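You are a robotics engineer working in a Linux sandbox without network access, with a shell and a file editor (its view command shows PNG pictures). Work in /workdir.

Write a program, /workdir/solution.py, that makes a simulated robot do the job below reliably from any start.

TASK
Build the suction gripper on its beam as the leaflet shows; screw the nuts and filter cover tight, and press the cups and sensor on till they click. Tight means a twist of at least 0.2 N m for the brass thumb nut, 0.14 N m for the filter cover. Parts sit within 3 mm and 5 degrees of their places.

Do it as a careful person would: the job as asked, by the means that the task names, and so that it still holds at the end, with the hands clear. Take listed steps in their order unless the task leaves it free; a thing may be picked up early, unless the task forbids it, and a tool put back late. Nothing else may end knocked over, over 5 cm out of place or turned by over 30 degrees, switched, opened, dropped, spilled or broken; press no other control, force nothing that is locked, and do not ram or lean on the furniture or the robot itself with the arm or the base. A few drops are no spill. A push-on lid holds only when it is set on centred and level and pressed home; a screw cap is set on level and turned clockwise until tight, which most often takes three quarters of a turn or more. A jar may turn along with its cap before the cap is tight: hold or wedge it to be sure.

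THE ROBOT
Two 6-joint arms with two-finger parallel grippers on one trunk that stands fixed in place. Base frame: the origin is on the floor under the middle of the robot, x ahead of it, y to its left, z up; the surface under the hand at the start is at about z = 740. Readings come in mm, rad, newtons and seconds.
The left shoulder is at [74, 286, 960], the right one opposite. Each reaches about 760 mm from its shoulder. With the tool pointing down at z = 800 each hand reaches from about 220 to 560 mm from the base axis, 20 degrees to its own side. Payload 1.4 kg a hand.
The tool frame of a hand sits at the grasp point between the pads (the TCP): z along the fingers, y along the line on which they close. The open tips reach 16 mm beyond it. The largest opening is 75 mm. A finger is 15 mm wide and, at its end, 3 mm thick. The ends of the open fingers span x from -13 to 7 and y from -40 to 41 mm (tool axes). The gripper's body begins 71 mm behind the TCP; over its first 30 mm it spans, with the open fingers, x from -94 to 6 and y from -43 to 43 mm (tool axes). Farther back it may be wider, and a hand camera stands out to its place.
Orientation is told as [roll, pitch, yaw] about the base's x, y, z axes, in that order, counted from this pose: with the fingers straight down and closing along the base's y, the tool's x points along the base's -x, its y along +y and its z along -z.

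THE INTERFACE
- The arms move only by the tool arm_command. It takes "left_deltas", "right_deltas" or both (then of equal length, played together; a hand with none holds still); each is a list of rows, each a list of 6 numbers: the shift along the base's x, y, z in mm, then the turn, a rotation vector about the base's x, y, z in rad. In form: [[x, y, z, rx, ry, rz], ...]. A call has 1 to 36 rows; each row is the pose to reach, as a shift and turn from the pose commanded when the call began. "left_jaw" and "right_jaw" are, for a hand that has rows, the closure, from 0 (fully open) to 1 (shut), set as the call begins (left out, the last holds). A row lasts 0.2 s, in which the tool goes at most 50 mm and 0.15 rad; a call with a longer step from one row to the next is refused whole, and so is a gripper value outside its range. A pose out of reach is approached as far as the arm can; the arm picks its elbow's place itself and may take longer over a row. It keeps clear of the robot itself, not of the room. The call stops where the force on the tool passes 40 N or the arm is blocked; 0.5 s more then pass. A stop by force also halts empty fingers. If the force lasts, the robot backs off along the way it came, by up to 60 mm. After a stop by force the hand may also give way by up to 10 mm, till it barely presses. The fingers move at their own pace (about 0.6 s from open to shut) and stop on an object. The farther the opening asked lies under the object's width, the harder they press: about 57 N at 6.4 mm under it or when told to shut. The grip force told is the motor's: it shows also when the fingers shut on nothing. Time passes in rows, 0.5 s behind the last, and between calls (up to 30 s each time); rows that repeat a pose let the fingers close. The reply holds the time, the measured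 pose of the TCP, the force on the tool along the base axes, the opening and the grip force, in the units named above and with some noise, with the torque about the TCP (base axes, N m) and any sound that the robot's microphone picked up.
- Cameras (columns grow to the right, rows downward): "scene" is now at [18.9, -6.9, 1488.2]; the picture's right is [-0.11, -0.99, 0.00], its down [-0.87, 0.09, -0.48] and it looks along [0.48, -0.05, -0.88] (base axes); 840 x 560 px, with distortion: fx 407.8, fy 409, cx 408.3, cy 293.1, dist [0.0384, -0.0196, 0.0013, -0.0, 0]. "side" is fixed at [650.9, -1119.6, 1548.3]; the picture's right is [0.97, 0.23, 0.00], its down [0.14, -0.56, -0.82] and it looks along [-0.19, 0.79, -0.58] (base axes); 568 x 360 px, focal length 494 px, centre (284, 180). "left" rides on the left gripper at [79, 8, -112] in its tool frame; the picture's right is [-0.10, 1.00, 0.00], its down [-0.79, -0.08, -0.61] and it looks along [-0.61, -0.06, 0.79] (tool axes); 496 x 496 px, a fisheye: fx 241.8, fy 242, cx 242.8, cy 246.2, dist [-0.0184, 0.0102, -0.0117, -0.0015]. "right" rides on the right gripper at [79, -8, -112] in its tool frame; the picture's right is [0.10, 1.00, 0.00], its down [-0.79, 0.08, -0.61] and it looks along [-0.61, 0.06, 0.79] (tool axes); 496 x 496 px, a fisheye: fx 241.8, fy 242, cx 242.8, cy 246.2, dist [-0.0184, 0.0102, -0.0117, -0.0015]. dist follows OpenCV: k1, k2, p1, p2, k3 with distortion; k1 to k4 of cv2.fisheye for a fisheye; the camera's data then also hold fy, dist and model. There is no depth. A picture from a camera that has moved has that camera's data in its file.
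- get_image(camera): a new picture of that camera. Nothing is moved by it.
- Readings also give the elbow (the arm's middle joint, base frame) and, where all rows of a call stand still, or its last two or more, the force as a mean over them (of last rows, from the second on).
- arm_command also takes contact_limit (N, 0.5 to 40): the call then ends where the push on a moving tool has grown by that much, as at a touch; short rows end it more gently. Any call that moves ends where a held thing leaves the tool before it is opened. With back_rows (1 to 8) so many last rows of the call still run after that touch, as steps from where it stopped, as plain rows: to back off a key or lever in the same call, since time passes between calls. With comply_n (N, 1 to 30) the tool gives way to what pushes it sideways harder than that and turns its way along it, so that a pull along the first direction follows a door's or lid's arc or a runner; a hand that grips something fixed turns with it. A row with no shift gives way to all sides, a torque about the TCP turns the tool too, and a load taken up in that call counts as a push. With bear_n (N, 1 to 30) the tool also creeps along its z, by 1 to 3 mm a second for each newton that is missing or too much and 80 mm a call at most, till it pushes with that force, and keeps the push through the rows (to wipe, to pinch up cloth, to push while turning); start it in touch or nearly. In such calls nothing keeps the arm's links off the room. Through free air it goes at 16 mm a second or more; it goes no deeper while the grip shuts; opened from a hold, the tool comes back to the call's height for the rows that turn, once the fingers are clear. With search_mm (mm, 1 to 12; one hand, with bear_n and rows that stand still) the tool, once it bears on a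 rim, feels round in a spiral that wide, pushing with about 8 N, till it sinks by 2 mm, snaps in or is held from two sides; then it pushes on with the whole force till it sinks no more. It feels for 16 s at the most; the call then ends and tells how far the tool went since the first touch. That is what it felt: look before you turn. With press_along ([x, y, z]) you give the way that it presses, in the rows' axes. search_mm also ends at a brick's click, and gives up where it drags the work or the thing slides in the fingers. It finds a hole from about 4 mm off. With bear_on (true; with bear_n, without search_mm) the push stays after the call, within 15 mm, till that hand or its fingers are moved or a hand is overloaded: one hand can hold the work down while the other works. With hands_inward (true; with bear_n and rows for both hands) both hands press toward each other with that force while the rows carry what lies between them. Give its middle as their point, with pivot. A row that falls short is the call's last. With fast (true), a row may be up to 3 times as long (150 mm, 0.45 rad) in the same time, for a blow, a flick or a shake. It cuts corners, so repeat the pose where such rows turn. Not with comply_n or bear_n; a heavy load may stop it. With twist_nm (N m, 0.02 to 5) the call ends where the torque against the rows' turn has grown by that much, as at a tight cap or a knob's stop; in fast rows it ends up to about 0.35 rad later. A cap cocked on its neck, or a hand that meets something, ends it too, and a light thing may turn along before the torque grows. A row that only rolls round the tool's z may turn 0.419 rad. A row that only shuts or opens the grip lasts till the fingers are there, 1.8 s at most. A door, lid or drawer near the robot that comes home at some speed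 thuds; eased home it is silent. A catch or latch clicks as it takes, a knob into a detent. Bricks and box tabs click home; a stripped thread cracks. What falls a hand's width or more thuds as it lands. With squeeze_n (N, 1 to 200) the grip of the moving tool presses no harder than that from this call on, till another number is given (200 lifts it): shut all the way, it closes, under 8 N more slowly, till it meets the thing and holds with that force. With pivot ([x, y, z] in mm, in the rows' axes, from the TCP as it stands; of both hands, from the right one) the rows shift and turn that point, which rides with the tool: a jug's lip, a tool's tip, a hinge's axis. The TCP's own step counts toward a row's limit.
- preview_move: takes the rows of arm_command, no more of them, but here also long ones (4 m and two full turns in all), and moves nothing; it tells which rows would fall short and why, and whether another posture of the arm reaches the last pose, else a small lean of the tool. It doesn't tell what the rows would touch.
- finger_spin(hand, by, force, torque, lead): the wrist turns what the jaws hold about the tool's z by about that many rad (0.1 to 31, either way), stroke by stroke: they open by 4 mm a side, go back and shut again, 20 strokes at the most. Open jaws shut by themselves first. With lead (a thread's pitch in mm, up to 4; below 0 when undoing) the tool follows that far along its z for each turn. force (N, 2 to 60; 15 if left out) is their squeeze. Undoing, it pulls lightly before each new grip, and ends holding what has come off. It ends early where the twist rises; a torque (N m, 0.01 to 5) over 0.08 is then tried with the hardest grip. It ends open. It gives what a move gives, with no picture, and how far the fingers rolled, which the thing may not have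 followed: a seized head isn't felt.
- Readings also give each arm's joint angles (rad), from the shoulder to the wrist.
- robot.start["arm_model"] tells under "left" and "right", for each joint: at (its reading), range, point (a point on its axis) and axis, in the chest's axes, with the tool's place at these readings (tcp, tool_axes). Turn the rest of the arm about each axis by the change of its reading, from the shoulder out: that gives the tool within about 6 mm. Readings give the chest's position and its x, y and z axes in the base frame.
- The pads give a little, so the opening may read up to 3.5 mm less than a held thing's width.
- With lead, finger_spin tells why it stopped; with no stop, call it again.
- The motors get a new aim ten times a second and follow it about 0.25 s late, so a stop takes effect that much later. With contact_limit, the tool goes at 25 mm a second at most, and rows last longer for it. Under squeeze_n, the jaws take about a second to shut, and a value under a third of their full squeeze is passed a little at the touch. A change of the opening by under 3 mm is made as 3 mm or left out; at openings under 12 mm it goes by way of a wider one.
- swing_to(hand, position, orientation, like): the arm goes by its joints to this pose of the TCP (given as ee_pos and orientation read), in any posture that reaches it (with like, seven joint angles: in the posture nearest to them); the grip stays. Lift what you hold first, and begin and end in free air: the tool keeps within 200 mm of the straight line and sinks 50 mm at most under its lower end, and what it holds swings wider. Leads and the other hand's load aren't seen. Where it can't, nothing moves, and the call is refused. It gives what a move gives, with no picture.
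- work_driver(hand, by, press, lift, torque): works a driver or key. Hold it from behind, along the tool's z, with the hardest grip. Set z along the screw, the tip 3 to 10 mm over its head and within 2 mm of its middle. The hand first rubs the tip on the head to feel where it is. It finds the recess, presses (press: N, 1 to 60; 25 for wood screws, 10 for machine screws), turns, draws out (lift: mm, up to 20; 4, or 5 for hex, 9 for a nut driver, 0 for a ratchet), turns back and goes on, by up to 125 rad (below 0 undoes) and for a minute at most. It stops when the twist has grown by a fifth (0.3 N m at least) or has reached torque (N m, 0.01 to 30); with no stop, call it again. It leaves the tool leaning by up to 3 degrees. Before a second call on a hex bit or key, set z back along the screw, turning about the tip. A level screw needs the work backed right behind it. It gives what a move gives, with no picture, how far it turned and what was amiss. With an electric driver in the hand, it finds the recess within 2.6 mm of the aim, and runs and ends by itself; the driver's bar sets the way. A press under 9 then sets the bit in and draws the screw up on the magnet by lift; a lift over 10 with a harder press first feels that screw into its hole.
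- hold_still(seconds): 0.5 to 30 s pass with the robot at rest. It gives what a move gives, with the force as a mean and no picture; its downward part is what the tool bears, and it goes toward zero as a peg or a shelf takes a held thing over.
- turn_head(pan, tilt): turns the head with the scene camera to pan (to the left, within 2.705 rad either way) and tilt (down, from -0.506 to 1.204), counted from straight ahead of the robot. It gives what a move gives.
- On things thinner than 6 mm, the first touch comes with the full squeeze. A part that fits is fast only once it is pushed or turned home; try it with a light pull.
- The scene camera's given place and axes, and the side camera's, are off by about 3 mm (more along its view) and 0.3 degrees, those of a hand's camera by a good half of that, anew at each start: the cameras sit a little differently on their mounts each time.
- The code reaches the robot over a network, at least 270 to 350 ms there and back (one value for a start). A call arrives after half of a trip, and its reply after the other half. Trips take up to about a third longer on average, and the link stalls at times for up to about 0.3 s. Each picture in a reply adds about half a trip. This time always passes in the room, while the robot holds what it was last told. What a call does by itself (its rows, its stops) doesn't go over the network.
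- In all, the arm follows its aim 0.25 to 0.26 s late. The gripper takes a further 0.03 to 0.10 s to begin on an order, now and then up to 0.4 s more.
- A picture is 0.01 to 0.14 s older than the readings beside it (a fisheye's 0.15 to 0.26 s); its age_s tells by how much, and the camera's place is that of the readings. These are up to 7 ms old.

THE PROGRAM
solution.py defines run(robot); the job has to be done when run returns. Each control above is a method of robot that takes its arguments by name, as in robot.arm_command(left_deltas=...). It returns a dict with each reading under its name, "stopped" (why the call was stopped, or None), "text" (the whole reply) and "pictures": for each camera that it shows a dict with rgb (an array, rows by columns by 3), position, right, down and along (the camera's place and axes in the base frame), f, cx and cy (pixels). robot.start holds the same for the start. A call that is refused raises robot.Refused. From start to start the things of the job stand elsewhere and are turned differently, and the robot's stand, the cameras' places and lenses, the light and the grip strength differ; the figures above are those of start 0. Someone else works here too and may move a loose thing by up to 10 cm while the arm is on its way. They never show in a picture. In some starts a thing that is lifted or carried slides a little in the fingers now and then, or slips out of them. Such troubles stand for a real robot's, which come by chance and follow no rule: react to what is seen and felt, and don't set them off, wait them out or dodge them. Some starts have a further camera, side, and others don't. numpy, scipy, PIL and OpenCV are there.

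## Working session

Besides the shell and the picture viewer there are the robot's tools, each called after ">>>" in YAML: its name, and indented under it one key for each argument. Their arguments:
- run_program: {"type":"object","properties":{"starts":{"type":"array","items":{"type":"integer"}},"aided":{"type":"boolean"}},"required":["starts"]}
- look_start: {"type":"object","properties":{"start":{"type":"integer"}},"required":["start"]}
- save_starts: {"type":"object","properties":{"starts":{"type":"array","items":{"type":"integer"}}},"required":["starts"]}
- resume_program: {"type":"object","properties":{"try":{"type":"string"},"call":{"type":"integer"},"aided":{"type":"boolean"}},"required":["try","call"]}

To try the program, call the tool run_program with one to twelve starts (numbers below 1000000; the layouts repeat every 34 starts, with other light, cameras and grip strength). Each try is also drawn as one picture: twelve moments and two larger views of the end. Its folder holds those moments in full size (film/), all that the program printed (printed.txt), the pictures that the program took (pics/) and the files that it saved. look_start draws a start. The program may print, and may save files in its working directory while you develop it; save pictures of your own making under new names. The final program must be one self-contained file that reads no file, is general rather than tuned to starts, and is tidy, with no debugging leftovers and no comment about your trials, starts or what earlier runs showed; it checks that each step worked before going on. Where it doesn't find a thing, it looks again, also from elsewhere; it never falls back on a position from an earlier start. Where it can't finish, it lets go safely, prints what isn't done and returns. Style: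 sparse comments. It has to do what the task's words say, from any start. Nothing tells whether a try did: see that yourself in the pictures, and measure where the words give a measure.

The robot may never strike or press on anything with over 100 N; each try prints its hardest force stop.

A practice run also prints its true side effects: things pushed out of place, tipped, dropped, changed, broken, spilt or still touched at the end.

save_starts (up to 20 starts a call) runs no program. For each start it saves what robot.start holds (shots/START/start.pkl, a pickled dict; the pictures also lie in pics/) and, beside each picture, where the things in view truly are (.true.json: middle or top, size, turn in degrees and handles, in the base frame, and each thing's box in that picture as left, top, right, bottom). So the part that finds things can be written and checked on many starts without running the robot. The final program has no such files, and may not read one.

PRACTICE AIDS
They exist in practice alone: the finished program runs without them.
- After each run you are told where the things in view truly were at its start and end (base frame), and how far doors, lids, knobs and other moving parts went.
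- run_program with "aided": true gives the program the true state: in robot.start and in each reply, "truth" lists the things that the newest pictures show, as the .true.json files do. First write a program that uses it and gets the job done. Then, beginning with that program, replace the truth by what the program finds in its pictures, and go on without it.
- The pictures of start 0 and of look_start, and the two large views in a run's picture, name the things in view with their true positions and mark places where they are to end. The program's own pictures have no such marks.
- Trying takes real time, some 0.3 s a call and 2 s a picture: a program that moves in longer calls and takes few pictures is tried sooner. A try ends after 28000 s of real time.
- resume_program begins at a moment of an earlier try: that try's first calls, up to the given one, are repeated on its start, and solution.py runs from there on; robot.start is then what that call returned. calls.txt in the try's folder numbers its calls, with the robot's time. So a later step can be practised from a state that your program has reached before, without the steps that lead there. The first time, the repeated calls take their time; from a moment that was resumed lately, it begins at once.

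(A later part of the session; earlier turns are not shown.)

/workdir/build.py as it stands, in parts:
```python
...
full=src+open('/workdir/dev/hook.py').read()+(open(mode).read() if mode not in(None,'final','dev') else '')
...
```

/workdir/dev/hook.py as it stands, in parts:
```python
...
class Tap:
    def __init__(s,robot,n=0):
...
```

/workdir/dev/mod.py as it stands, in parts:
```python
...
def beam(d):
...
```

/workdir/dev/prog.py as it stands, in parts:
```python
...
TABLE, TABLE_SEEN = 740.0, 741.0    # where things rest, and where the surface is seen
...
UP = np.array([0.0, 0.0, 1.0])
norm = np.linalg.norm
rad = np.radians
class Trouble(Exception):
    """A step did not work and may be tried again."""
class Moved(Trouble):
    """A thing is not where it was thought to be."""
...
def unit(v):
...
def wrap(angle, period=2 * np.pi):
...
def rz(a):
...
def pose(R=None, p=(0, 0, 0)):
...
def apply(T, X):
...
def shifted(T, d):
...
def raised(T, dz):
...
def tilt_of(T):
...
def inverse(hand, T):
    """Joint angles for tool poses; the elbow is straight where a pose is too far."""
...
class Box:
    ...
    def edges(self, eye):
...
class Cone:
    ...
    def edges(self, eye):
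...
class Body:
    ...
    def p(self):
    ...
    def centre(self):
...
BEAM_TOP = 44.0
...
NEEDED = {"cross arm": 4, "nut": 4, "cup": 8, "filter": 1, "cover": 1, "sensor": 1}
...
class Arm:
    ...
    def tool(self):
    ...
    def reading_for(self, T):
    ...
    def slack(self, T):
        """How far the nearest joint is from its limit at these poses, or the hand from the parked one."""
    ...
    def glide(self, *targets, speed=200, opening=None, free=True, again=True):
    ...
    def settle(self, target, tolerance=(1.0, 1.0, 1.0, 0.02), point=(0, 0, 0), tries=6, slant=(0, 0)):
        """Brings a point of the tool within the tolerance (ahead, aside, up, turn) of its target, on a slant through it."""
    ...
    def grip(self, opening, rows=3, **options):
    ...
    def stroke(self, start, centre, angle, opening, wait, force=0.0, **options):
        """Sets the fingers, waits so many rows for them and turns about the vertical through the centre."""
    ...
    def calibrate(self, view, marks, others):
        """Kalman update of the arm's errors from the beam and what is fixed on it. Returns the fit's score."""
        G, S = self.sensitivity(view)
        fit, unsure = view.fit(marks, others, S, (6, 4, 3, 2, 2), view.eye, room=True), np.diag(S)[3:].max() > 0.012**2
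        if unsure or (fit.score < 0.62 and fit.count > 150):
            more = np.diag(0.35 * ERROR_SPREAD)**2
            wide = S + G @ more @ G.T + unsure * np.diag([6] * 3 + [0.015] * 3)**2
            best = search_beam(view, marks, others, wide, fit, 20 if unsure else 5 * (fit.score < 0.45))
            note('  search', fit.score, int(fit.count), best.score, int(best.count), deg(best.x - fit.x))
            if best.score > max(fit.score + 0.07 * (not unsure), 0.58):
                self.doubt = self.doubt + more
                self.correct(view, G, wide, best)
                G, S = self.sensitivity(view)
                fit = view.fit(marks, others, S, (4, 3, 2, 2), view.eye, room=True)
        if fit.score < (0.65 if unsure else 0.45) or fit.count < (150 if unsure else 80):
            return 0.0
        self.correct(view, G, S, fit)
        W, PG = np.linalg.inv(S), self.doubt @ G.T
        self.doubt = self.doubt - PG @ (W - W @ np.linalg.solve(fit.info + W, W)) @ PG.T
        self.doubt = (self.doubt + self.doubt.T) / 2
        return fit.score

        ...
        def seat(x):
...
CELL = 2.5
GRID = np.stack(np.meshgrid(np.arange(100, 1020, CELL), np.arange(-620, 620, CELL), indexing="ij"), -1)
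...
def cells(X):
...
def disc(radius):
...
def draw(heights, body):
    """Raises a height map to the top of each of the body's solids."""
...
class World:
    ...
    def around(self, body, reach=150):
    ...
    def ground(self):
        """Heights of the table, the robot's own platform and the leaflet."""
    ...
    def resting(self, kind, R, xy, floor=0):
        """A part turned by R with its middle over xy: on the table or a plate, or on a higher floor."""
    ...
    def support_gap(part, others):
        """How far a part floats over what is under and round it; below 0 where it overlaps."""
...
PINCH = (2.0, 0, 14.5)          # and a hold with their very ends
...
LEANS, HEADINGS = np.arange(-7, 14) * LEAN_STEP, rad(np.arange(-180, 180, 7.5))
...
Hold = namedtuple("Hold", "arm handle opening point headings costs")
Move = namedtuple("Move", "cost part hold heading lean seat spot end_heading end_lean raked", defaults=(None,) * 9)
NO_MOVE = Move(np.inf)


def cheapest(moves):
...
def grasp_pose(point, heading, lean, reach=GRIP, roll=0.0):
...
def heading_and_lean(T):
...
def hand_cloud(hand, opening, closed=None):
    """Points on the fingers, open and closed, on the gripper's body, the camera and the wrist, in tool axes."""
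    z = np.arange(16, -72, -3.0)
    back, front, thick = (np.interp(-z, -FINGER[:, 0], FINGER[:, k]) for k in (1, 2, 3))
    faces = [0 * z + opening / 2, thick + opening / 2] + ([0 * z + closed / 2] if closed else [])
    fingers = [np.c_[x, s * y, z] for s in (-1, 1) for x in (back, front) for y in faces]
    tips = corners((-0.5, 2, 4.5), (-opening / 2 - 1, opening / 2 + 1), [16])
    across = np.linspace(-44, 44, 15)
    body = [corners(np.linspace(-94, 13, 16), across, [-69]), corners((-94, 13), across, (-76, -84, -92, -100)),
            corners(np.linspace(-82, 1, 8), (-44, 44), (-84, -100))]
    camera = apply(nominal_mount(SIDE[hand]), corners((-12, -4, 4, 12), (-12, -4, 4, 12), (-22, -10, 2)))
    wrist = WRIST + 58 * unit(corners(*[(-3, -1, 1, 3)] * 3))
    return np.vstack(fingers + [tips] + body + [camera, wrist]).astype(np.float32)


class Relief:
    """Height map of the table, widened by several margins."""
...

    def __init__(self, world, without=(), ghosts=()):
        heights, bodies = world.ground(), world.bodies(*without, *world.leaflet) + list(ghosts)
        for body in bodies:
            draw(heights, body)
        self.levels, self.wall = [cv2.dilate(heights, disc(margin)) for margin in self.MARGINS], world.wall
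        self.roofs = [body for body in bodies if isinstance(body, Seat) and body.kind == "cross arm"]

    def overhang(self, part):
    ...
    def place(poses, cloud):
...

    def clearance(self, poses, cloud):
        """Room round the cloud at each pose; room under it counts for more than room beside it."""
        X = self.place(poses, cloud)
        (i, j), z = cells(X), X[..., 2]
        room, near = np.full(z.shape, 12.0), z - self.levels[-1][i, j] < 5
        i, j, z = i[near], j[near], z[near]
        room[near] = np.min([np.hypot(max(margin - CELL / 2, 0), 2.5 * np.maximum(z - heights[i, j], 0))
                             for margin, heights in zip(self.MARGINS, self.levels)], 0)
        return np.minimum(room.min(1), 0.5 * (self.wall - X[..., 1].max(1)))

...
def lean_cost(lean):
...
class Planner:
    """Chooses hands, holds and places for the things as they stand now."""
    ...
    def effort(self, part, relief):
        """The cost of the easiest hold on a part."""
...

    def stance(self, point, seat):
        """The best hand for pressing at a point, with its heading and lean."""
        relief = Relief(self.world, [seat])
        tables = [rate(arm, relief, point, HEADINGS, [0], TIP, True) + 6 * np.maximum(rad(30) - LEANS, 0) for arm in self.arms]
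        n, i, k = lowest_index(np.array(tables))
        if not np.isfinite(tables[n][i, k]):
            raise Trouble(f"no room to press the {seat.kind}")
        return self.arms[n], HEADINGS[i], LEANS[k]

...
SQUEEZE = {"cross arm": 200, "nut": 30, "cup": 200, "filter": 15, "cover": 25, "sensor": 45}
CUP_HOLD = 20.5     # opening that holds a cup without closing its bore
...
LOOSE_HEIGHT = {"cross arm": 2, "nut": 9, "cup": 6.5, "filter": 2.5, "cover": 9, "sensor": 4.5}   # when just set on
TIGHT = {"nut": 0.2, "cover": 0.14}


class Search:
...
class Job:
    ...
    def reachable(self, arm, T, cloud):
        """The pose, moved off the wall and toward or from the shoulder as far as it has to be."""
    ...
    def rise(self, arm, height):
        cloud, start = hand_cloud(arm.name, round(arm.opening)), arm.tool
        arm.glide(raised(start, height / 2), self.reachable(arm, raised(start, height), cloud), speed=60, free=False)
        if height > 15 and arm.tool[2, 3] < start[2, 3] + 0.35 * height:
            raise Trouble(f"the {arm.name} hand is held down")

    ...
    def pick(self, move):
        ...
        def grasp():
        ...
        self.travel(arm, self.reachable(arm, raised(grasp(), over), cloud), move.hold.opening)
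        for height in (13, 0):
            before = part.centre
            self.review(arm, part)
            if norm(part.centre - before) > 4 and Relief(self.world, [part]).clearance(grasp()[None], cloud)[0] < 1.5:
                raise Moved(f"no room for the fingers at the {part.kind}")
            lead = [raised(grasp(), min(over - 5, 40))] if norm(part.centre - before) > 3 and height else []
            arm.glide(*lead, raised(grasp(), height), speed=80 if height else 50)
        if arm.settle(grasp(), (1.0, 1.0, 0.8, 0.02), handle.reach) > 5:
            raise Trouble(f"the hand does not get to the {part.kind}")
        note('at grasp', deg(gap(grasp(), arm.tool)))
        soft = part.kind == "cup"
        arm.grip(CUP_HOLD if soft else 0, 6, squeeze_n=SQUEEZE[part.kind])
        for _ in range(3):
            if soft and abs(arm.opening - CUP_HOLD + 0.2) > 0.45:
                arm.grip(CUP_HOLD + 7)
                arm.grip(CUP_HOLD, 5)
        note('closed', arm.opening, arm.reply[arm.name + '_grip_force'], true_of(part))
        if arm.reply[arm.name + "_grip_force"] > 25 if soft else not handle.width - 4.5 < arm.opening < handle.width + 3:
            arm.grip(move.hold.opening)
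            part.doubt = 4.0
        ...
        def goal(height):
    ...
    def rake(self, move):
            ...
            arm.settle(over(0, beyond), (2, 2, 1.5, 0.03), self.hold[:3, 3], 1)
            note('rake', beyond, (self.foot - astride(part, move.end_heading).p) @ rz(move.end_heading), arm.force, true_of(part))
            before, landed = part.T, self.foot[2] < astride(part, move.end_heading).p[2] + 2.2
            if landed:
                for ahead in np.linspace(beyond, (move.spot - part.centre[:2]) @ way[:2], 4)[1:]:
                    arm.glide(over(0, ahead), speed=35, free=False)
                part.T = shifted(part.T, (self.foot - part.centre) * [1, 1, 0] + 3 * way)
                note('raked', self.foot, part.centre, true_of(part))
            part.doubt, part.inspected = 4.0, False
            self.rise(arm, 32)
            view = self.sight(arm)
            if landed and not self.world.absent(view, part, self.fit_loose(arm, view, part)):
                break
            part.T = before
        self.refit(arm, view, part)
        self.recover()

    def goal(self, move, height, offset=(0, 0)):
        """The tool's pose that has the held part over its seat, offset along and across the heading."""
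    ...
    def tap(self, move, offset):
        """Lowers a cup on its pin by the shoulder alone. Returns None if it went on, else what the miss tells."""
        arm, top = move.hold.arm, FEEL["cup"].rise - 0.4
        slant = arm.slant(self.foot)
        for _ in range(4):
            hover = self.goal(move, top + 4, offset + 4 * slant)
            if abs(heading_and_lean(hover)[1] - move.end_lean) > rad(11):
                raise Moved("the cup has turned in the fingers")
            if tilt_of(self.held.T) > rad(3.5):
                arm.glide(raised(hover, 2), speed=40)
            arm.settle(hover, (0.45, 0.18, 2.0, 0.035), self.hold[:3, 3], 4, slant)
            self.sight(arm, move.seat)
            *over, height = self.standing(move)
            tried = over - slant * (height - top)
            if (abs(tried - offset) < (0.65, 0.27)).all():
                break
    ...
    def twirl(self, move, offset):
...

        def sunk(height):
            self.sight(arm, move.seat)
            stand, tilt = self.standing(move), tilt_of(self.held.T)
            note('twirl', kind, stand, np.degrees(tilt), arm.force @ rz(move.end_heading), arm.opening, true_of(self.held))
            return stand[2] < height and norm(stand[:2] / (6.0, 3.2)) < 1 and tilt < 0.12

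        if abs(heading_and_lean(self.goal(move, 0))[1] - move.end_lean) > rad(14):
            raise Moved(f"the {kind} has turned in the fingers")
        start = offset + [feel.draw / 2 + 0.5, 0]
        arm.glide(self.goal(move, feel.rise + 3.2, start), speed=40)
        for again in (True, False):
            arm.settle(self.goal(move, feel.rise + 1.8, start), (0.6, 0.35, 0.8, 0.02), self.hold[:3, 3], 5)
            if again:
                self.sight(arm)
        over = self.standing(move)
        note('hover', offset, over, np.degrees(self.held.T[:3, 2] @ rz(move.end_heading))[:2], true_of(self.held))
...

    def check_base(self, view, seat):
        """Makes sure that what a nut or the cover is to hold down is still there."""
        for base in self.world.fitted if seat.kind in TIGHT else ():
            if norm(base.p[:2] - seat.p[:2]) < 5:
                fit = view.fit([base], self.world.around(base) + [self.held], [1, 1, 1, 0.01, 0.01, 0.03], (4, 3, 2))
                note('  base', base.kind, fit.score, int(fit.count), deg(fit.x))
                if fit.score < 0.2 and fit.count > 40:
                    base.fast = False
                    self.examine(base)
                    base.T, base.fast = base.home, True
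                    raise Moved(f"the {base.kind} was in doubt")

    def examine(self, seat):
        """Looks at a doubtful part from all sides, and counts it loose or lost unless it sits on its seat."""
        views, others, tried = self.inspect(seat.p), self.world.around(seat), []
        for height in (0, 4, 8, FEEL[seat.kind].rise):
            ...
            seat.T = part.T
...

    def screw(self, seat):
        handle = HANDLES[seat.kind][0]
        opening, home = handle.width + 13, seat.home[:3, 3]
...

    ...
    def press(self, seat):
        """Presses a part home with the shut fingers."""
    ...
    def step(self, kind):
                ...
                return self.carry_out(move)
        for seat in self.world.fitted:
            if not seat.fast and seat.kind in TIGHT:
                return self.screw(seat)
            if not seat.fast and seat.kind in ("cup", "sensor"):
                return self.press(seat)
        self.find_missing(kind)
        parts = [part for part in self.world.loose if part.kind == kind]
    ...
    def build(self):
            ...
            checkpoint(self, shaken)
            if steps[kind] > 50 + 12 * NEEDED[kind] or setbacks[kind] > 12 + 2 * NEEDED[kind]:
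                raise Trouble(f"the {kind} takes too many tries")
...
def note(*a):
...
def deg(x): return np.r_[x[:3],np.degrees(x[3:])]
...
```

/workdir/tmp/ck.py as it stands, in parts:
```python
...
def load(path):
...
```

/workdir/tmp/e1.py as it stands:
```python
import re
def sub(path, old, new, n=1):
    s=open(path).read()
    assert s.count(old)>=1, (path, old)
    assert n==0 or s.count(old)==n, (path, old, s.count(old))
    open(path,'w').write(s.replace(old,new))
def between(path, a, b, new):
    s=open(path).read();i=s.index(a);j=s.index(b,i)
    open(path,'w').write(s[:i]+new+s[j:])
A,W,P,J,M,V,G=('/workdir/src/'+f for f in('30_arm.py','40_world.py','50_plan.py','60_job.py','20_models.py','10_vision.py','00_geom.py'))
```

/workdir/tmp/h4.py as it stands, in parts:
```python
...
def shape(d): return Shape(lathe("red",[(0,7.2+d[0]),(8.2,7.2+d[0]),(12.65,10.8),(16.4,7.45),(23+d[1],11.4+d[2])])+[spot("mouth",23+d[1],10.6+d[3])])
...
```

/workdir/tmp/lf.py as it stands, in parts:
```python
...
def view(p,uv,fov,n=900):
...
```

```bash
cd /workdir && cp -r src src_bak_0615 && cd tmp && cat > f1.py <<'EOF'
from e1 import *
# 1 base check
between(J,"    def check_base(self","    def examine(self",'''    def check_base(self, view, seat):
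        """Makes sure that what a nut or the cover is to hold down is still there."""
        for base in self.world.fitted if seat.kind in TIGHT and view.score else ():
            if norm(base.p[:2] - seat.p[:2]) < 5 and not base.tries:
                fit = view.fit([base], self.world.around(base) + [self.held], [1, 1, 1, 0.01, 0.01, 0.03], (4, 3, 2))
                note('  base', base.kind, fit.score, int(fit.count), deg(fit.x))
                if fit.score < 0.2 and fit.count > 40:
                    base.fast, base.tries = False, 1
                    raise Moved(f"the {base.kind} is in doubt")

''')
sub(J,'''        for seat in self.world.fitted:
            if not seat.fast and seat.kind in TIGHT:
                return self.screw(seat)
            if not seat.fast and seat.kind in ("cup", "sensor"):
                return self.press(seat)
''','''        for seat in self.world.fitted:
            if not seat.fast:
                return (self.screw if seat.kind in TIGHT else self.press if seat.kind in SNAPPING else self.confirm)(seat)
''')
sub(J,'''    def screw(self, seat):
''','''    def confirm(self, seat):
        self.examine(seat)
        seat.T, seat.fast = seat.home, True

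    def screw(self, seat):
''')
sub(J,'''TIGHT = {"nut": 0.2, "cover": 0.14}
''','''TIGHT = {"nut": 0.2, "cover": 0.14}
SNAPPING = ("cup", "sensor")
''')
sub(A,"            if best.score > max(fit.score + 0.07 * (not unsure), 0.58):",
"            plain = best.count > 400 and best.score > fit.score + 0.1 and not unsure\n            if best.score > (0.5 if plain else max(fit.score + 0.07 * (not unsure), 0.58)):")
# 2 rake
sub(J,"            part.doubt, part.inspected = 4.0, False\n","            part.doubt, part.score, part.inspected = 4.0, 0.0, False\n")
# 3 far pick
sub(J,'''        if arm.settle(grasp(), (1.0, 1.0, 0.8, 0.02), handle.reach) > 5:
''','''        # The tips may meet the table before the hand is thought to be down.
        if all(arm.settle(raised(grasp(), lift), (1.0, 1.0, 0.8, 0.02), handle.reach) > 4 for lift in (0, 5, 9)):
''')
# 4 cup grip
between(J,'''        soft = part.kind == "cup"
''','''        note('closed\'''','''        soft = part.kind == "cup"
        if soft:
            arm.cradle(CUP_HOLD)
        else:
            arm.grip(0, 6, squeeze_n=SQUEEZE[part.kind])
''')
sub(J,'''"nut": 30, "cup": 200, ''','''"nut": 30, ''')
sub(A,'''    def relax(self):
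''','''    def cradle(self, width):
        """Shuts the fingers to a width on something soft, anew till they stop close to it, and never short of it."""
        target = width
        for spare in (0.5, 0.5, 0.5, 0.5, 0.5, 2.0):
            self.grip(target, 6, squeeze_n=200)
            if width - 0.2 - spare < self.opening < width + 0.25:
                return
            target += np.clip(0.6 * (width - 0.15 - self.opening), -0.4, 0.4)
            self.grip(width + 7)
        self.grip(min(target, width - 1), 6)

    def relax(self):
''')
# 5 elbow
sub(P,'''    costs = costs + 12 * np.maximum((1.1 if fine else 0.95) - inverse(arm.name, T)[..., 2], 0)**2
''','''    elbow = inverse(arm.name, T)[..., 2]
    if fine:
        elbow = np.minimum(elbow - 0.1, np.c_[elbow[:, :1], elbow[:, :-1]])     # the part may slide by a step of lean
    costs = costs + 12 * np.maximum((1.0 if fine else 0.95) - elbow, 0)**2
''')
sub(J,'''            if abs(heading_and_lean(hover)[1] - move.end_lean) > rad(11):
                raise Moved("the cup has turned in the fingers")
''','''            self.check_lean(move, hover, rad(11))
''')
sub(J,'''        if abs(heading_and_lean(self.goal(move, 0))[1] - move.end_lean) > rad(14):
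            raise Moved(f"the {kind} has turned in the fingers")
''','''        self.check_lean(move, self.goal(move, 0), rad(14))
''')
sub(J,'''    def tap(self, move, offset):
''','''    @staticmethod
    def check_lean(move, target, limit):
        """Gives up a hold that has slid far, or so that the arm would have to be stretched out."""
        slid = heading_and_lean(target)[1] - move.end_lean
        if abs(slid) > limit or (slid < -rad(2.5) and move.hold.arm.reading_for(target)[2] < 0.55):
            raise Moved(f"the {move.part.kind} has turned in the fingers")

    def tap(self, move, offset):
''')
# 6
sub(J,"self.held.score < 0.55):","self.held.score < 0.45):")
# 7
between(J,"    def rise(self, arm, height):","    # ---- looking",'''    def rise(self, arm, height):
        cloud, floor = hand_cloud(arm.name, round(arm.opening)), arm.tool[2, 3]
        for _ in range(2):
            start = arm.tool
            arm.glide(raised(start, height / 2), self.reachable(arm, raised(start, height), cloud), speed=60, free=False)
            if height <= 15 or arm.tool[2, 3] > floor + 0.45 * height:
                return
        raise Trouble(f"the {arm.name} hand is held down")

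''')
# 8
sub(J,"setbacks[kind] > 12 + 2 * NEEDED[kind]","setbacks[kind] > 22 + 3 * NEEDED[kind]")
sub(J,"steps[kind] > 50 + 12 * NEEDED[kind]","steps[kind] > 70 + 14 * NEEDED[kind]")
EOF
python3 f1.py && cd .. && python3 build.py && python3 dev/lint.py dev/prog.py | tail -20; grep -n "hand is held down" -B6 runs/048_start47/log.txt | cut -c1-200 | head -30
```

```text
unused globals ['guarded', 'my_start', 'overlay']
unused methods []
stored, never read []
unknown attrs ['MARGINS', 'OFFSETS', 'STEP', '__dict__']
long lines 14 lines 2792
698- 910 2305.3   force 23 0.1 [ 3.47  0.12 -3.2 ] [2.82 0.52 3.1 ]
699- 911 2309.0   force 25 0.25 [ 3.21  0.36 -3.37] [-2.86  0.11  1.8 ]
700- 912 2312.1    ! stopped=stopped in row 11 (left hand): the arm was blocked (hand on something outside); the commanded pose is now the measured one stopped in row 11 (left hand)=the arm was blocke
701- 913 2313.6   force 28 0 [ 2.43  0.33 -3.19] [-3.55 -0.37  1.78]
702- 914 2316.4    ! stopped=stopped in row 9 (left hand): the arm was blocked (hand on something outside); the commanded pose is now the measured one heard=snap stopped in row 9 (left hand)=the arm w
703- 915 2318.0   force 28 0.35 [ 4.78  3.36 -5.88] [ 0.51 -0.4   3.5 ]
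704: 916 2320.3 TROUBLE Trouble('the left hand is held down') 
--
786- 988 2442.4   force 23 0.1 [ 0.4   0.02 -5.48] [-1.57  0.65  1.9 ]
787- 989 2446.7   force 25 0.25 [ 2.94 -0.44 -7.37] [0.49 0.66 2.5 ]
788- 990 2451.4   force 28 0 [ 2.49 -0.47 -7.48] [ 0.59 -0.67  2.  ]
789- 991 2455.7   force 28 0.35 [ 3.02 -1.15 -6.87] [-2.43  0.67  1.5 ]
790- 992 2458.6    ! stopped=stopped in row 10 (right hand): the arm was blocked (hand on something outside); the commanded pose is now the measured one stopped in row 10 (right hand)=the arm was bloc
791- 993 2460.1   force 32 0.15 [-3.61 -2.87 -3.79] [-6.73 -0.24  0.59]
792: 994 2462.4 TROUBLE Trouble('the right hand is held down') 
--
801-1007 2497.4   force 23 0.1 [ 1.17  3.35 -3.75] [-0.23 -1.04  3.1 ]
802-1008 2501.8   force 25 0.25 [ 1.54  5.16 -5.12] [ 0.4  -1.37  1.2 ]
803-1009 2504.7    ! stopped=stopped in row 10 (left hand): the arm was blocked (hand on something outside); the commanded pose is now the measured one stopped in row 10 (left hand)=the arm was blocke
804-1010 2506.2   force 28 0 [0.08 5.15 0.68] [-6.76 -0.18  0.56]
805-1011 2509.1    ! stopped=stopped in row 9 (left hand): the arm was blocked (hand on something outside); the commanded pose is now the measured one stopped in row 9 (left hand)=the arm was blocked 
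806-1012 2510.6   force 28 0.35 [ 8.26  7.96 -4.56] [ 4.22 -0.21  1.39]
807:1013 2513.1 TROUBLE Trouble('the left hand is held down') 
--
816-1028 2553.2    ! stopped=stopped in row 10 (right hand): the arm was blocked (hand on something outside); the commanded pose is now the measured one stopped in row 10 (right hand)=the arm was bloc
817-1029 2554.6   force 28 0 [-4.04 -1.03 -6.1 ] [-4.79  4.    0.33]
818-1030 2557.4    ! stopped=stopped in row 10 (right hand): the arm was blocked (hand on something outside); the commanded pose is now the measured one stopped in row 10 (right hand)=the arm was bloc
819-1031 2559.0   force 28 0.35 [ 3.53 -5.78 -7.81] [ 2.65 -2.9   2.22]
820-1032 2561.6    ! stopped=stopped in row 9 (right hand): the arm was blocked (hand on something outside); the commanded pose is now the measured one stopped in row 9 (right hand)=the arm was blocke
821-1033 2563.1   force 32 0.15 [ 1.5  -3.14 -6.43] [-1.91  1.46  0.76]
```

```bash
cd /workdir/tmp && cat > f2.py <<'EOF'
from e1 import *
sub(P,'''    fingers = [np.c_[x, s * y, z] for s in (-1, 1) for x in (back, front) for y in faces]
''','''    fingers = [np.c_[x, s * y, z] for s in (-1, 1) for x in np.linspace(back, front, 2 if opening else 6) for y in faces[not opening:]]
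''')
sub(P,'''    def __init__(self, world, without=(), ghosts=()):
        heights, bodies = world.ground(), world.bodies(*without, *world.leaflet) + list(ghosts)
        for body in bodies:
            draw(heights, body)
        self.levels, self.wall = [cv2.dilate(heights, disc(margin)) for margin in self.MARGINS], world.wall
        self.roofs = [body for body in bodies if isinstance(body, Seat) and body.kind == "cross arm"]
''','''    def __init__(self, world, without=(), ghosts=()):
        heights, bodies = world.ground(), world.bodies(*without, *world.leaflet) + list(ghosts)
        for body in bodies:
            draw(heights, body)
        self.levels, self.wall = [cv2.dilate(heights, disc(margin)) for margin in self.MARGINS], world.wall
        self.roofs = [body for body in bodies if isinstance(body, Seat) and body.kind == "cross arm"]
''')
sub(P,'''    def clearance(self, poses, cloud):
        """Room round the cloud at each pose; room under it counts for more than room beside it."""
        X = self.place(poses, cloud)
        (i, j), z = cells(X), X[..., 2]
        room, near = np.full(z.shape, 12.0), z - self.levels[-1][i, j] < 5
''','''    def clearance(self, poses, cloud, floor=0):
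        """Room round the cloud, above a floor, at each pose; room under it counts for more than room beside it."""
        X = self.place(poses, cloud)
        (i, j), z = cells(X), X[..., 2]
        room, near = np.full(z.shape, 12.0), (z - self.levels[-1][i, j] < 5) & (z > floor)
''')
sub(P,'''Move = namedtuple("Move", "cost part hold heading lean seat spot end_heading end_lean raked", defaults=(None,) * 9)
''','''Move = namedtuple("Move", "cost part hold heading lean seat spot end_heading end_lean raked", defaults=(None,) * 9)
Shove = namedtuple("Shove", "cost part arm start stroke")
''')
sub(P,'''    def stance(self, point, seat):
''','''    def shoves(self, part):
        """Level strokes of the shut fingers against a part; they come in along their length and may pass under cross arms."""
        def room(T, without):
            over, under = reliefs[without]
            return np.minimum(over.clearance(T, cloud, TABLE + BEAM_TOP - 3), under.clearance(T, cloud))

        reliefs = {skip: [Relief(self.world, [part] * skip + extra) for extra in ([], self.world.fitted)] for skip in (False, True)}
        outline = apply(part.T, part.shape.edges(UP)[0]) - part.centre
        foot, top = part.centre[2] + outline[:, 2].min(), part.centre[2] + outline[:, 2].max()
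        floor = reliefs[True][foot < TABLE + BEAM_TOP - 10].levels[0]
        sill = max(floor[cells(part.centre + 0.8 * outline)].max(), foot + 2)
        angles = np.array(list(itertools.product(HEADINGS[::2], LEANS[::2], rad([0, -45, 45, -90, 90]))))
        hands = np.array([grasp_pose(part.centre * [1, 1, 0], heading, lean, PINCH, roll) for heading, lean, roll in angles])
        for arm, angle, height in itertools.product(self.arms, HEADINGS[::3], (foot + 7, min(foot + 16, top - 4))):
            cloud, way = hand_cloud(arm.name, 0), rz(angle)[:, 0]
            lead = 9 - (outline @ way).min()
            T = shifted(hands, height * UP - lead * way)
            costs = 0.3 * lean_cost(angles[:, 1]) + 0.3 * abs(angles[:, 2]) + 20 * np.maximum(0.45 - arm.slack(T), 0)**2
            for spot, heading, lean in arm.failures:
                costs = costs + 4 * (norm(spot[:2] - part.centre[:2]) < 8) * (abs(wrap(heading - angle)) < 0.3)
            T, costs, least = T[costs < 4], costs[costs < 4], 12.0
            legs = [(T[:, :3, 2] * 0, False)] * 0
            for back, length in [(back, 0) for back in (0, 12, 25, 42, 60)] + [(0, length) for length in range(5, 90, 5)]:
                there = shifted(T, length * way - back * T[:, :3, 2])
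                free = reliefs[False][0].clearance(there, cloud) if back == 60 else room(there, length > 0)
                least = np.minimum(least, free * (arm.slack(there) > 0.12))
                T, costs, least = T[least > 1.5], costs[least > 1.5], least[least > 1.5]
                if not len(T) or floor[cells(part.centre + 0.8 * outline + max(length - 7, 0) * way)].max() > sill:
                    break
                if length >= 15:
                    total = costs + 0.06 * np.maximum(7.5 - least, 0)**2
                    yield Shove(total.min(), part, arm, T[total.argmin()], length * way)

    def shoving(self, part):
        """The best way to push a part that cannot be taken toward more room."""
        work = np.zeros(GRID.shape[:2], np.float32)
        for body in self.world.bodies(part, *self.world.plates):
            draw(work, body)
        taken = ((work > 0) | ~self.world.top).astype(np.uint8)
        room = CELL * (cv2.distanceTransform(1 - taken, cv2.DIST_L2, 5) - cv2.distanceTransform(taken, cv2.DIST_L2, 5))

        def worth(X):
            return 0.25 * min(room[cells(X)], 35) + 0.08 * min(abs(X[0] - self.world.beam.p[0]), 110)

        relief, ends = Relief(self.world, [part]), {}
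        for shove in self.shoves(part):
            end = part.centre + shove.stroke - 7 * unit(shove.stroke)
            key, shove = tuple(np.round(end[:2] / 10)), shove._replace(cost=shove.cost + worth(part.centre) - worth(end))
            ends[key] = cheapest([ends.get(key, NO_MOVE), shove])
        moves = []
        for shove in sorted(ends.values(), key=lambda shove: shove.cost)[:14]:
            there = self.world.resting(part.kind, part.T[:3, :3], (part.centre + shove.stroke - 7 * unit(shove.stroke))[:2])
            moves.append(shove._replace(cost=shove.cost + 0.5 * (min(self.effort(there, relief), 25) - 25)))
        return cheapest(move for move in moves if move.cost < 1.5)

    def stance(self, point, seat):
''')
sub(P,'''            legs = [(T[:, :3, 2] * 0, False)] * 0
''','')
EOF
python3 f2.py && cd .. && python3 build.py && ls runs/048_start38/ck | sort -n | tr '\n' ' '; echo; ls runs/048_start67/ck | sort -n | tr '\n' ' '; echo;  ls runs/048_start70/ck | sort -n | tr '\n' ' '; cat > tmp/s1.py <<'EOF'
from ck import *
import time
for path in sys.argv[1:]:
    j=load(path);w=j.world
    print(path,'beam',w.beam.p,[s.kind[:3] for s in w.fitted])
    for p in list(w.loose):
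        P=Planner(w,j.arms);e=P.effort(p,Relief(w,[p]))
        print(' ',p.kind,(p.centre-w.beam.p).round(),round(np.degrees(tilt_of(p.T))),round(e,1))
        if e>30:
          for it in range(5):
            t=time.time();m=P.shoving(p)
            if m.part is None: print('     none',round(time.time()-t,1));break
            ax=m.start[:3,2]
            print('     ',round(m.cost,1),m.arm.name,'axis',ax.round(2),'y',m.start[:3,1].round(2),'tip',(apply(m.start,PINCH)-w.beam.p).round(),'stroke',m.stroke.round(),round(time.time()-t,1),'s')
            w.loose.remove(p);p=w.resting(p.kind,p.T[:3,:3],(p.centre+m.stroke-7*unit(m.stroke))[:2]);w.loose.append(p)
            P=Planner(w,j.arms);e=P.effort(p,Relief(w,[p]));print('       ->',(p.centre-w.beam.p).round(),round(e,1))
            if e<30: break
EOF
```

```text
30.pkl 72.pkl 115.pkl 135.pkl 162.pkl 196.pkl 225.pkl 250.pkl 331.pkl 370.pkl 452.pkl 458.pkl 485.pkl 579.pkl 607.pkl 702.pkl 737.pkl 816.pkl 831.pkl 871.pkl 893.pkl 903.pkl 910.pkl 985.pkl 994.pkl 1027.pkl 1040.pkl 1122.pkl 1151.pkl 1174.pkl 1194.pkl 1227.pkl 1238.pkl 1240.pkl 1248.pkl 1256.pkl 1267.pkl 1269.pkl 1277.pkl 1288.pkl 1290.pkl 1298.pkl 1309.pkl 1311.pkl 1319.pkl 1327.pkl 1335.pkl 1346.pkl 1348.pkl 1356.pkl 1366.pkl 1368.pkl 1376.pkl 1384.pkl 1392.pkl 
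30.pkl 51.pkl 78.pkl 99.pkl 123.pkl 142.pkl 160.pkl 201.pkl 218.pkl 256.pkl 280.pkl 362.pkl 395.pkl 489.pkl 521.pkl 599.pkl 625.pkl 705.pkl 750.pkl 775.pkl 798.pkl 826.pkl 858.pkl 884.pkl 914.pkl 927.pkl 963.pkl 975.pkl 1026.pkl 1042.pkl 1074.pkl 1102.pkl 1119.pkl 1159.pkl 1182.pkl 1195.pkl 1227.pkl 1237.pkl 1276.pkl 1294.pkl 1402.pkl 1412.pkl 1414.pkl 1492.pkl 1570.pkl 1636.pkl 1714.pkl 1786.pkl 1864.pkl 1936.pkl 2008.pkl 2080.pkl 2158.pkl 2236.pkl 2314.pkl 
30.pkl 60.pkl 100.pkl 134.pkl 192.pkl 209.pkl 230.pkl 260.pkl 280.pkl 325.pkl 352.pkl 446.pkl 452.pkl 498.pkl 603.pkl 616.pkl 633.pkl 681.pkl 742.pkl 758.pkl 786.pkl 885.pkl 936.pkl 954.pkl 960.pkl 974.pkl 1000.pkl 1010.pkl 1018.pkl 1026.pkl 1034.pkl 1042.pkl 1050.pkl 1058.pkl 1066.pkl 1074.pkl 1082.pkl 1090.pkl 
```

```bash
cd /workdir/tmp && python3 s1.py 048_start38/ck/1238.pkl 048_start38/ck/1122.pkl 048_start67/ck/1412.pkl 048_start70/ck/1010.pkl 048_start70/ck/1000.pkl
```

```text
048_start38/ck/1238.pkl beam [537.29 -24.47 740.  ] ['cro', 'cro', 'cro', 'cro', 'nut', 'nut', 'nut', 'nut', 'cup', 'cup', 'cup', 'cup', 'cup', 'cup']
  sensor [-221. -305.    9.] 90 0.2
  cover [ 165. -209.   18.] 0 0.9
  cup [  66. -134.   10.] 80 infTraceback (most recent call last):
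  File "/workdir/tmp/s1.py", line 11, in <module>
    t=time.time();m=P.shoving(p)
                    ~~~~~~~~~^^^
  File "/workdir/dev/prog.py", line 1897, in shoving
    for shove in self.shoves(part):
                 ~~~~~~~~~~~^^^^^^
  File "/workdir/dev/prog.py", line 1862, in shoves
    floor = reliefs[True][foot < TABLE + BEAM_TOP - 10].levels[0]
            ~~~~~~~~~~~~~^^^^^^^^^^^^^^^^^^^^^^^^^^^^^^
TypeError: list indices must be integers or slices, not numpy.bool
```

```bash
cd /workdir/tmp && python3 - <<'EOF'
from e1 import *
sub(P,"reliefs[True][foot < TABLE + BEAM_TOP - 10]","reliefs[True][int(foot < TABLE + BEAM_TOP - 10)]")
EOF
cd .. && python3 build.py && cd tmp && python3 s1.py 048_start38/ck/1238.pkl 048_start38/ck/1122.pkl 048_start67/ck/1412.pkl 048_start70/ck/1010.pkl 048_start70/ck/1000.pkl
```

```text
048_start38/ck/1238.pkl beam [537.29 -24.47 740.  ] ['cro', 'cro', 'cro', 'cro', 'nut', 'nut', 'nut', 'nut', 'cup', 'cup', 'cup', 'cup', 'cup', 'cup']
  sensor [-221. -305.    9.] 90 0.2
  cover [ 165. -209.   18.] 0 0.9
  cup [  66. -134.   10.] 80 inf
      -1.0 right axis [ 0.41  0.71 -0.57] y [-0.41  0.7   0.58] tip [  73. -152.    7.] stroke [-6. 14.  0.] 1.0 s
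       -> [  62. -127.   10.] inf
     none 1.0
  filter [  -6. -256.    8.] 91 1.4
  cup [-46. -34.  10.] 79 inf
      -0.7 left axis [ 0.79 -0.21 -0.57] y [ 0.55 -0.15  0.82] tip [-55. -57.   7.] stroke [10. 23.  0.] 2.7 s
       -> [-39. -17.  10.] inf
      1.0 left axis [ 0.11 -0.41 -0.91] y [0.97 0.26 0.  ] tip [-25.  -4.  16.] stroke [-11. -11.   0.] 2.4 s
       -> [-45. -23.  10.] inf
      -0.0 left axis [ 0.82  0.   -0.57] y [0.57 0.   0.82] tip [-45. -48.   7.] stroke [ 0. 15.  0.] 2.8 s
       -> [-45. -15.  10.] inf
      -17.0 left axis [ 0.61 -0.35 -0.71] y [0.79 0.36 0.5 ] tip [-24.  -6.  16.] stroke [-74. -31.   0.] 2.9 s
       -> [-112.  -43.   10.] 4.7
048_start38/ck/1122.pkl beam [537.29 -24.47 740.  ] ['cro', 'cro', 'cro', 'cro', 'nut', 'nut', 'nut', 'nut', 'cup', 'cup', 'cup', 'cup']
  cup [-156.   63.   12.] 0 0.0
  cup [-244. -246.   12.] 0 0.2
  sensor [-221. -305.    9.] 90 0.2
  cover [ 165. -209.   18.] 0 0.9
  cup [  66. -134.   10.] 80 inf
      -1.0 right axis [ 0.41  0.71 -0.57] y [-0.41  0.7   0.58] tip [  73. -152.    7.] stroke [-6. 14.  0.] 0.9 s
       -> [  62. -127.   10.] inf
     none 0.9
  filter [  -6. -256.    8.] 91 1.4
048_start67/ck/1412.pkl beam [442.76 -28.65 740.  ] ['cro', 'cro', 'cro', 'cro', 'nut', 'nut', 'nut', 'nut', 'cup', 'cup', 'cup', 'cup', 'cup', 'cup', 'cup']
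  cover [-156. -390.   18.] 0 0.1
  filter [ -86. -211.   11.] 0 0.0
  sensor [-120.  312.    9.] 91 0.0
  cup [-33. -51.  12.] 0 inf
     none 3.2
048_start70/ck/1010.pkl beam [595.72 -32.3  740.  ] ['cro', 'cro', 'cro', 'cro', 'nut', 'nut', 'nut']
  cup [-81. 174.  12.] 0 0.1
  cup [  85. -210.   12.] 0 0.6
  cup [ -75. -180.   12.] 0 0.3
  cup [-129. -308.   12.] 0 0.0
  cup [-137. -387.   12.] 0 0.0
  cup [-204. -348.   12.] 0 0.0
  cover [-78. -97.  18.] 0 0.2
  filter [-251. -197.   11.] 0 0.0
  cup [ -83. -373.   12.] 0 0.0
  sensor [-221.    7.   15.] 0 0.0
  cup [-183. -270.   12.] 0 0.0
048_start70/ck/1000.pkl beam [595.72 -32.3  740.  ] ['cro', 'cro', 'cro', 'cro', 'nut', 'nut', 'nut']
  cup [-81. 174.  12.] 0 0.1
  cup [  85. -210.   12.] 0 0.6
  cup [ -75. -180.   12.] 0 0.3
  cup [-129. -308.   12.] 0 0.0
  cup [-137. -387.   12.] 0 0.0
  cup [-204. -348.   12.] 0 0.0
  cover [-78. -97.  18.] 0 0.2
  filter [-251. -197.   11.] 0 0.0
  cup [ -83. -373.   12.] 0 0.0
  sensor [-221.    7.   15.] 0 0.0
  cup [-183. -270.   12.] 0 0.0
```

```bash
cd /workdir && awk '$1>=972 && $1<=1030' runs/048_start70/log.txt | cut -c1-230 | grep -v "look " | head -60; tail -5 runs/048_start70/log.txt | cut -c1-200
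```

```text
 972 2303.5 TROUBLE Trouble('the hand does not get to the nut') 
 974 2307.2 checkpoint cpu 106
 974 2307.2 =====  18.5 nut       at [721. 218.] tilt 0 left h((0, 0, 13), None, 4.5) o42 pick(-30,55) -> SEAT [596. -78.] (-38,55)
 977 2312.1   refit nut 0.57 98 [-0.39 -0.61  0.01 -0.   -0.   -0.  ] [720.96 217.55 747.49]
 979 2315.0   search 0.54 200 0.54 200 [0. 0. 0. 0. 0. 0.]
 979 2315.0   refit nut 0.38 82 [-0.21  0.05 -0.29 -0.   -0.   -0.  ] [720.58 216.94 747.49]
 979 2315.0    absent? nut [720.58 216.94 747.49] 0.38 82.16 1.0
 979 2315.0   flipped? 0.22 95
 983 2322.1 at grasp [ 0.35 -0.99 -0.46 -0.83  0.2  -0.47]
 984 2324.1 closed 23.8 25.6 [([718.0, 223.0, 747.0], 1, 8.0, [740.0, 754.0])]
 987 2330.6   search 0.57 939 0.57 939 [0. 0. 0. 0. 0. 0.]
 987 2330.6   held nut 0.35 61 [-0.06 -0.12  0.33  0.05  0.03 -0.  ] 23.8 range 0.0 -0.0
 987 2330.6   slid? 0.66 33 [ 0.02 -0.24  1.91 -0.89 -1.35 -0.02]
 987 2330.6   base cross arm 0.71 178 [-0.7  -0.03  0.11 -0.11  0.27 -0.18]
 988 2334.0   aim lost [-14.95   7.4  -14.14  65.87  23.41  -5.4 ] [ 0.  1. -1.  1. -1.  0.] [-3.4  5.   1.8]
 989 2336.2   aim lost [-14.95   7.8   -5.74  57.67  22.41  -4.4 ] [ 0. -0.  0. -1. -1.  0.] [-3.8  6.1  4.1]
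 995 2347.2   search 0.33 868 0.61 931 [ 2.16 -2.99  3.41 -0.2   2.02  0.05]
 995 2347.2   held nut 0.43 57 [-0.23  0.1   0.27 -0.55 -0.63 -0.03] 23.8 range 0.0 -0.0
 995 2347.2   slid? 0.6 59 [ 0.14 -0.27 -0.97  3.26  3.82  0.13]
 996 2352.5 TROUBLE Trouble('the left hand met something') 
1000 2360.1 checkpoint cpu 110
1001 2365.9   aim lost [ 98.56 -90.14  -2.12  -8.55 -88.25  87.68] [-1. -1.  1.  1.  1.  1.] [-0.5 -0.2  0.2]
1008 2384.0   blob ['nut', 'sensor'] 44.0 [601.11 -54.7 ] 0.85 0.53 ('nut', array([598.1, -58.2, 795.3]), 51)
1008 2384.0 TROUBLE Moved('the nut is not where it was') 
1010 2390.3 checkpoint cpu 112
1016 2402.1   blob ['nut', 'sensor'] 0 [656.26 -48.28] 0.63 0.27 ('sensor', array([652. , -48.8, 756.9]), 90)
1016 2402.1   blob ['nut', 'sensor'] 44.0 [600.98 -56.28] 0.87 0.46 ('nut', array([598. , -58.3, 795.5]), 50)
1016 2402.1 TROUBLE Moved('the nut is not where it was') 
1018 2408.7 checkpoint cpu 115
1024 2421.2   blob ['nut', 'sensor'] 0 [657.77 -57.8 ] 0.57 0.19 ('sensor', array([657.5, -54.2, 756.9]), 90)
1024 2421.2   blob ['nut', 'sensor'] 44.0 [601.08 -56.28] 0.85 0.48 ('nut', array([597.8, -58.3, 795.7]), 50)
1024 2421.2 TROUBLE Moved('the nut is not where it was') 
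1026 2428.1 checkpoint cpu 119
    ~~~~~~~~~^^
  File "/workdir/dev/builds/b494c6133.py", line 2666, in build
    raise Trouble(f"the {kind} takes too many tries")
prog.Trouble: the nut takes too many tries
```

```bash
cd /workdir/tmp && cat > s2.py <<'EOF'
from ck import *
import time
path=sys.argv[1];ncups=int(sys.argv[2]);bx=float(sys.argv[3])
j=load(path);w=j.world;w.loose=[];w.plates=[];w.leaflet=[];w.top[:]=True
w.beam.T=pose(None,(bx,-25,TABLE))
for a in j.arms: a.failures=[];a.barred=[]
n=0
for s in w.seats:
    s.T=s.home;s.filled=s.kind in('cross arm','nut')
cups=sorted([s for s in w.seats if s.kind=='cup'],key=lambda s:-round(s.p[0]/50))
for s in cups[:ncups]: s.filled=True
rng=np.random.default_rng(1)
ys=[-170,-154,-139,-124,-108,-92,-76,-61,-46,-31,-15,0]
print('    ',' '.join(f'{y:5d}' for y in ys))
for x in [int(a) for a in sys.argv[4].split(',')]:
    row=[]
    for y in ys:
        R=np.eye(3) if sys.argv[5]=='up' else rz(rng.uniform(0,6.28))@ry(rad(80))
        p=w.resting('cup',R,w.beam.p[:2]+[x,y]);w.loose=[p];txt=None
        if w.support_gap(p,[w.beam])<-2: row.append('    .');continue
        for it in range(5):
            P=Planner(w,j.arms);e=P.effort(p,Relief(w,[p]))
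            if e<30: txt=f'{e:5.0f}' if it==0 else f'   s{it}';break
            if len(sys.argv)<7: break
            m=P.shoving(p)
            if m.part is None: break
            p=w.resting(p.kind,p.T[:3,:3],(p.centre+m.stroke-7*unit(m.stroke))[:2]);w.loose=[p]
        row.append(txt or '    X')
    print(f'{x:4d}',' '.join(row),flush=True)
EOF
(python3 s2.py 048_start38/ck/1238.pkl 4 493 -80,-65,-50,-38,38,50,65,80,95,110,130 lie > o1.txt &  python3 s2.py 048_start38/ck/1238.pkl 4 493 -80,-65,-50,-38,38,50,65,80,95,110,130 up > o2.txt; wait); cat o1.txt o2.txt
```

```text
      -170  -154  -139  -124  -108   -92   -76   -61   -46   -31   -15     0
 -80     2     X     X     X     1     0     5     X     X     X     4     0
 -65     X     X     X     X     X     5     X     X     X     X     9     1
 -50     8     X     X     X     X     3     X     X     X     X     X     X
 -38     X     X     X     X     X     .     X     X     X     X     X     7
  38     X     X     X     X     X     X     X     X     X     X     X     X
  50     4     X     X     X     X     X     X     X     X     X     X     X
  65     X     X     X     X     X     X     X     X     X     X     X     X
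  80     X     X     X     X     X     X     X     X     X     X     X     X
  95     3     X     X     X     X     X     X     X     X     X     X     X
 110     6     X     X     X     X     X     X     X     X     X     X     X
 130     0     X     X     X     9     7     1     X     X     X     X     X
      -170  -154  -139  -124  -108   -92   -76   -61   -46   -31   -15     0
 -80     0     X     X     X     0     0     0     X     X     X     0     0
 -65     1     X     X     X     2     0     1     X     X     X     2     0
 -50     3     X     X     X     4     0     4     X     X     X     3     0
 -38    10     X     X     X     X     2     X     X     X     X    13     1
  38    14     X     X     X     X     5     X     X     X     X     X     X
  50     4     X     X     X     X     4    12     X     X     X     X     6
  65     1     X     X     X     X     6     X     X     X     X     X     6
  80     1     X     X     X    13     9    13     X     X     X     X     9
  95     2     6     X    14    11    10     3     6     X     X     X     X
 110     0     1     2     4     6     1     2     3     3     4    13    17
 130     0     1     1     2     0     0     0     1     1     2     3    12
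```

```bash
cd /workdir/tmp && sed -i 's/^ys=.*/ys=[-154,-139,-124,-100,-61,-46,-25]/' s2.py && time (python3 s2.py 048_start38/ck/1238.pkl 4 493 -80,-65,-50,-38 lie s > o1.txt &  python3 s2.py 048_start38/ck/1238.pkl 4 493 38,50,65,80,95,110,130 lie s > o2.txt; wait); cat o1.txt o2.txt
```

```text
      -154  -139  -124  -100   -61   -46   -25
 -80    s1    s1    11     1    s1    s1    s1
 -65    s1    s1    s1     1    s1    s1    s1
 -50    s1    s1    s1    s1    s1    s1    s1
 -38    s1     X     X     X     X    s2     X
      -154  -139  -124  -100   -61   -46   -25
  38     X     X     X     X     X     X     X
  50     X     X     X     X     X     X     X
  65    s1     X     X     X     X     X     X
  80    s1    s2     X     X     X     X     X
  95     6    s1     X    s1     X     X     X
 110     7    s1    s1    s2    s3    s2     X
 130    s1    s1    s1     3    s1     X     X
real	2m13.778s
user	3m25.376s
sys	0m11.346s
```

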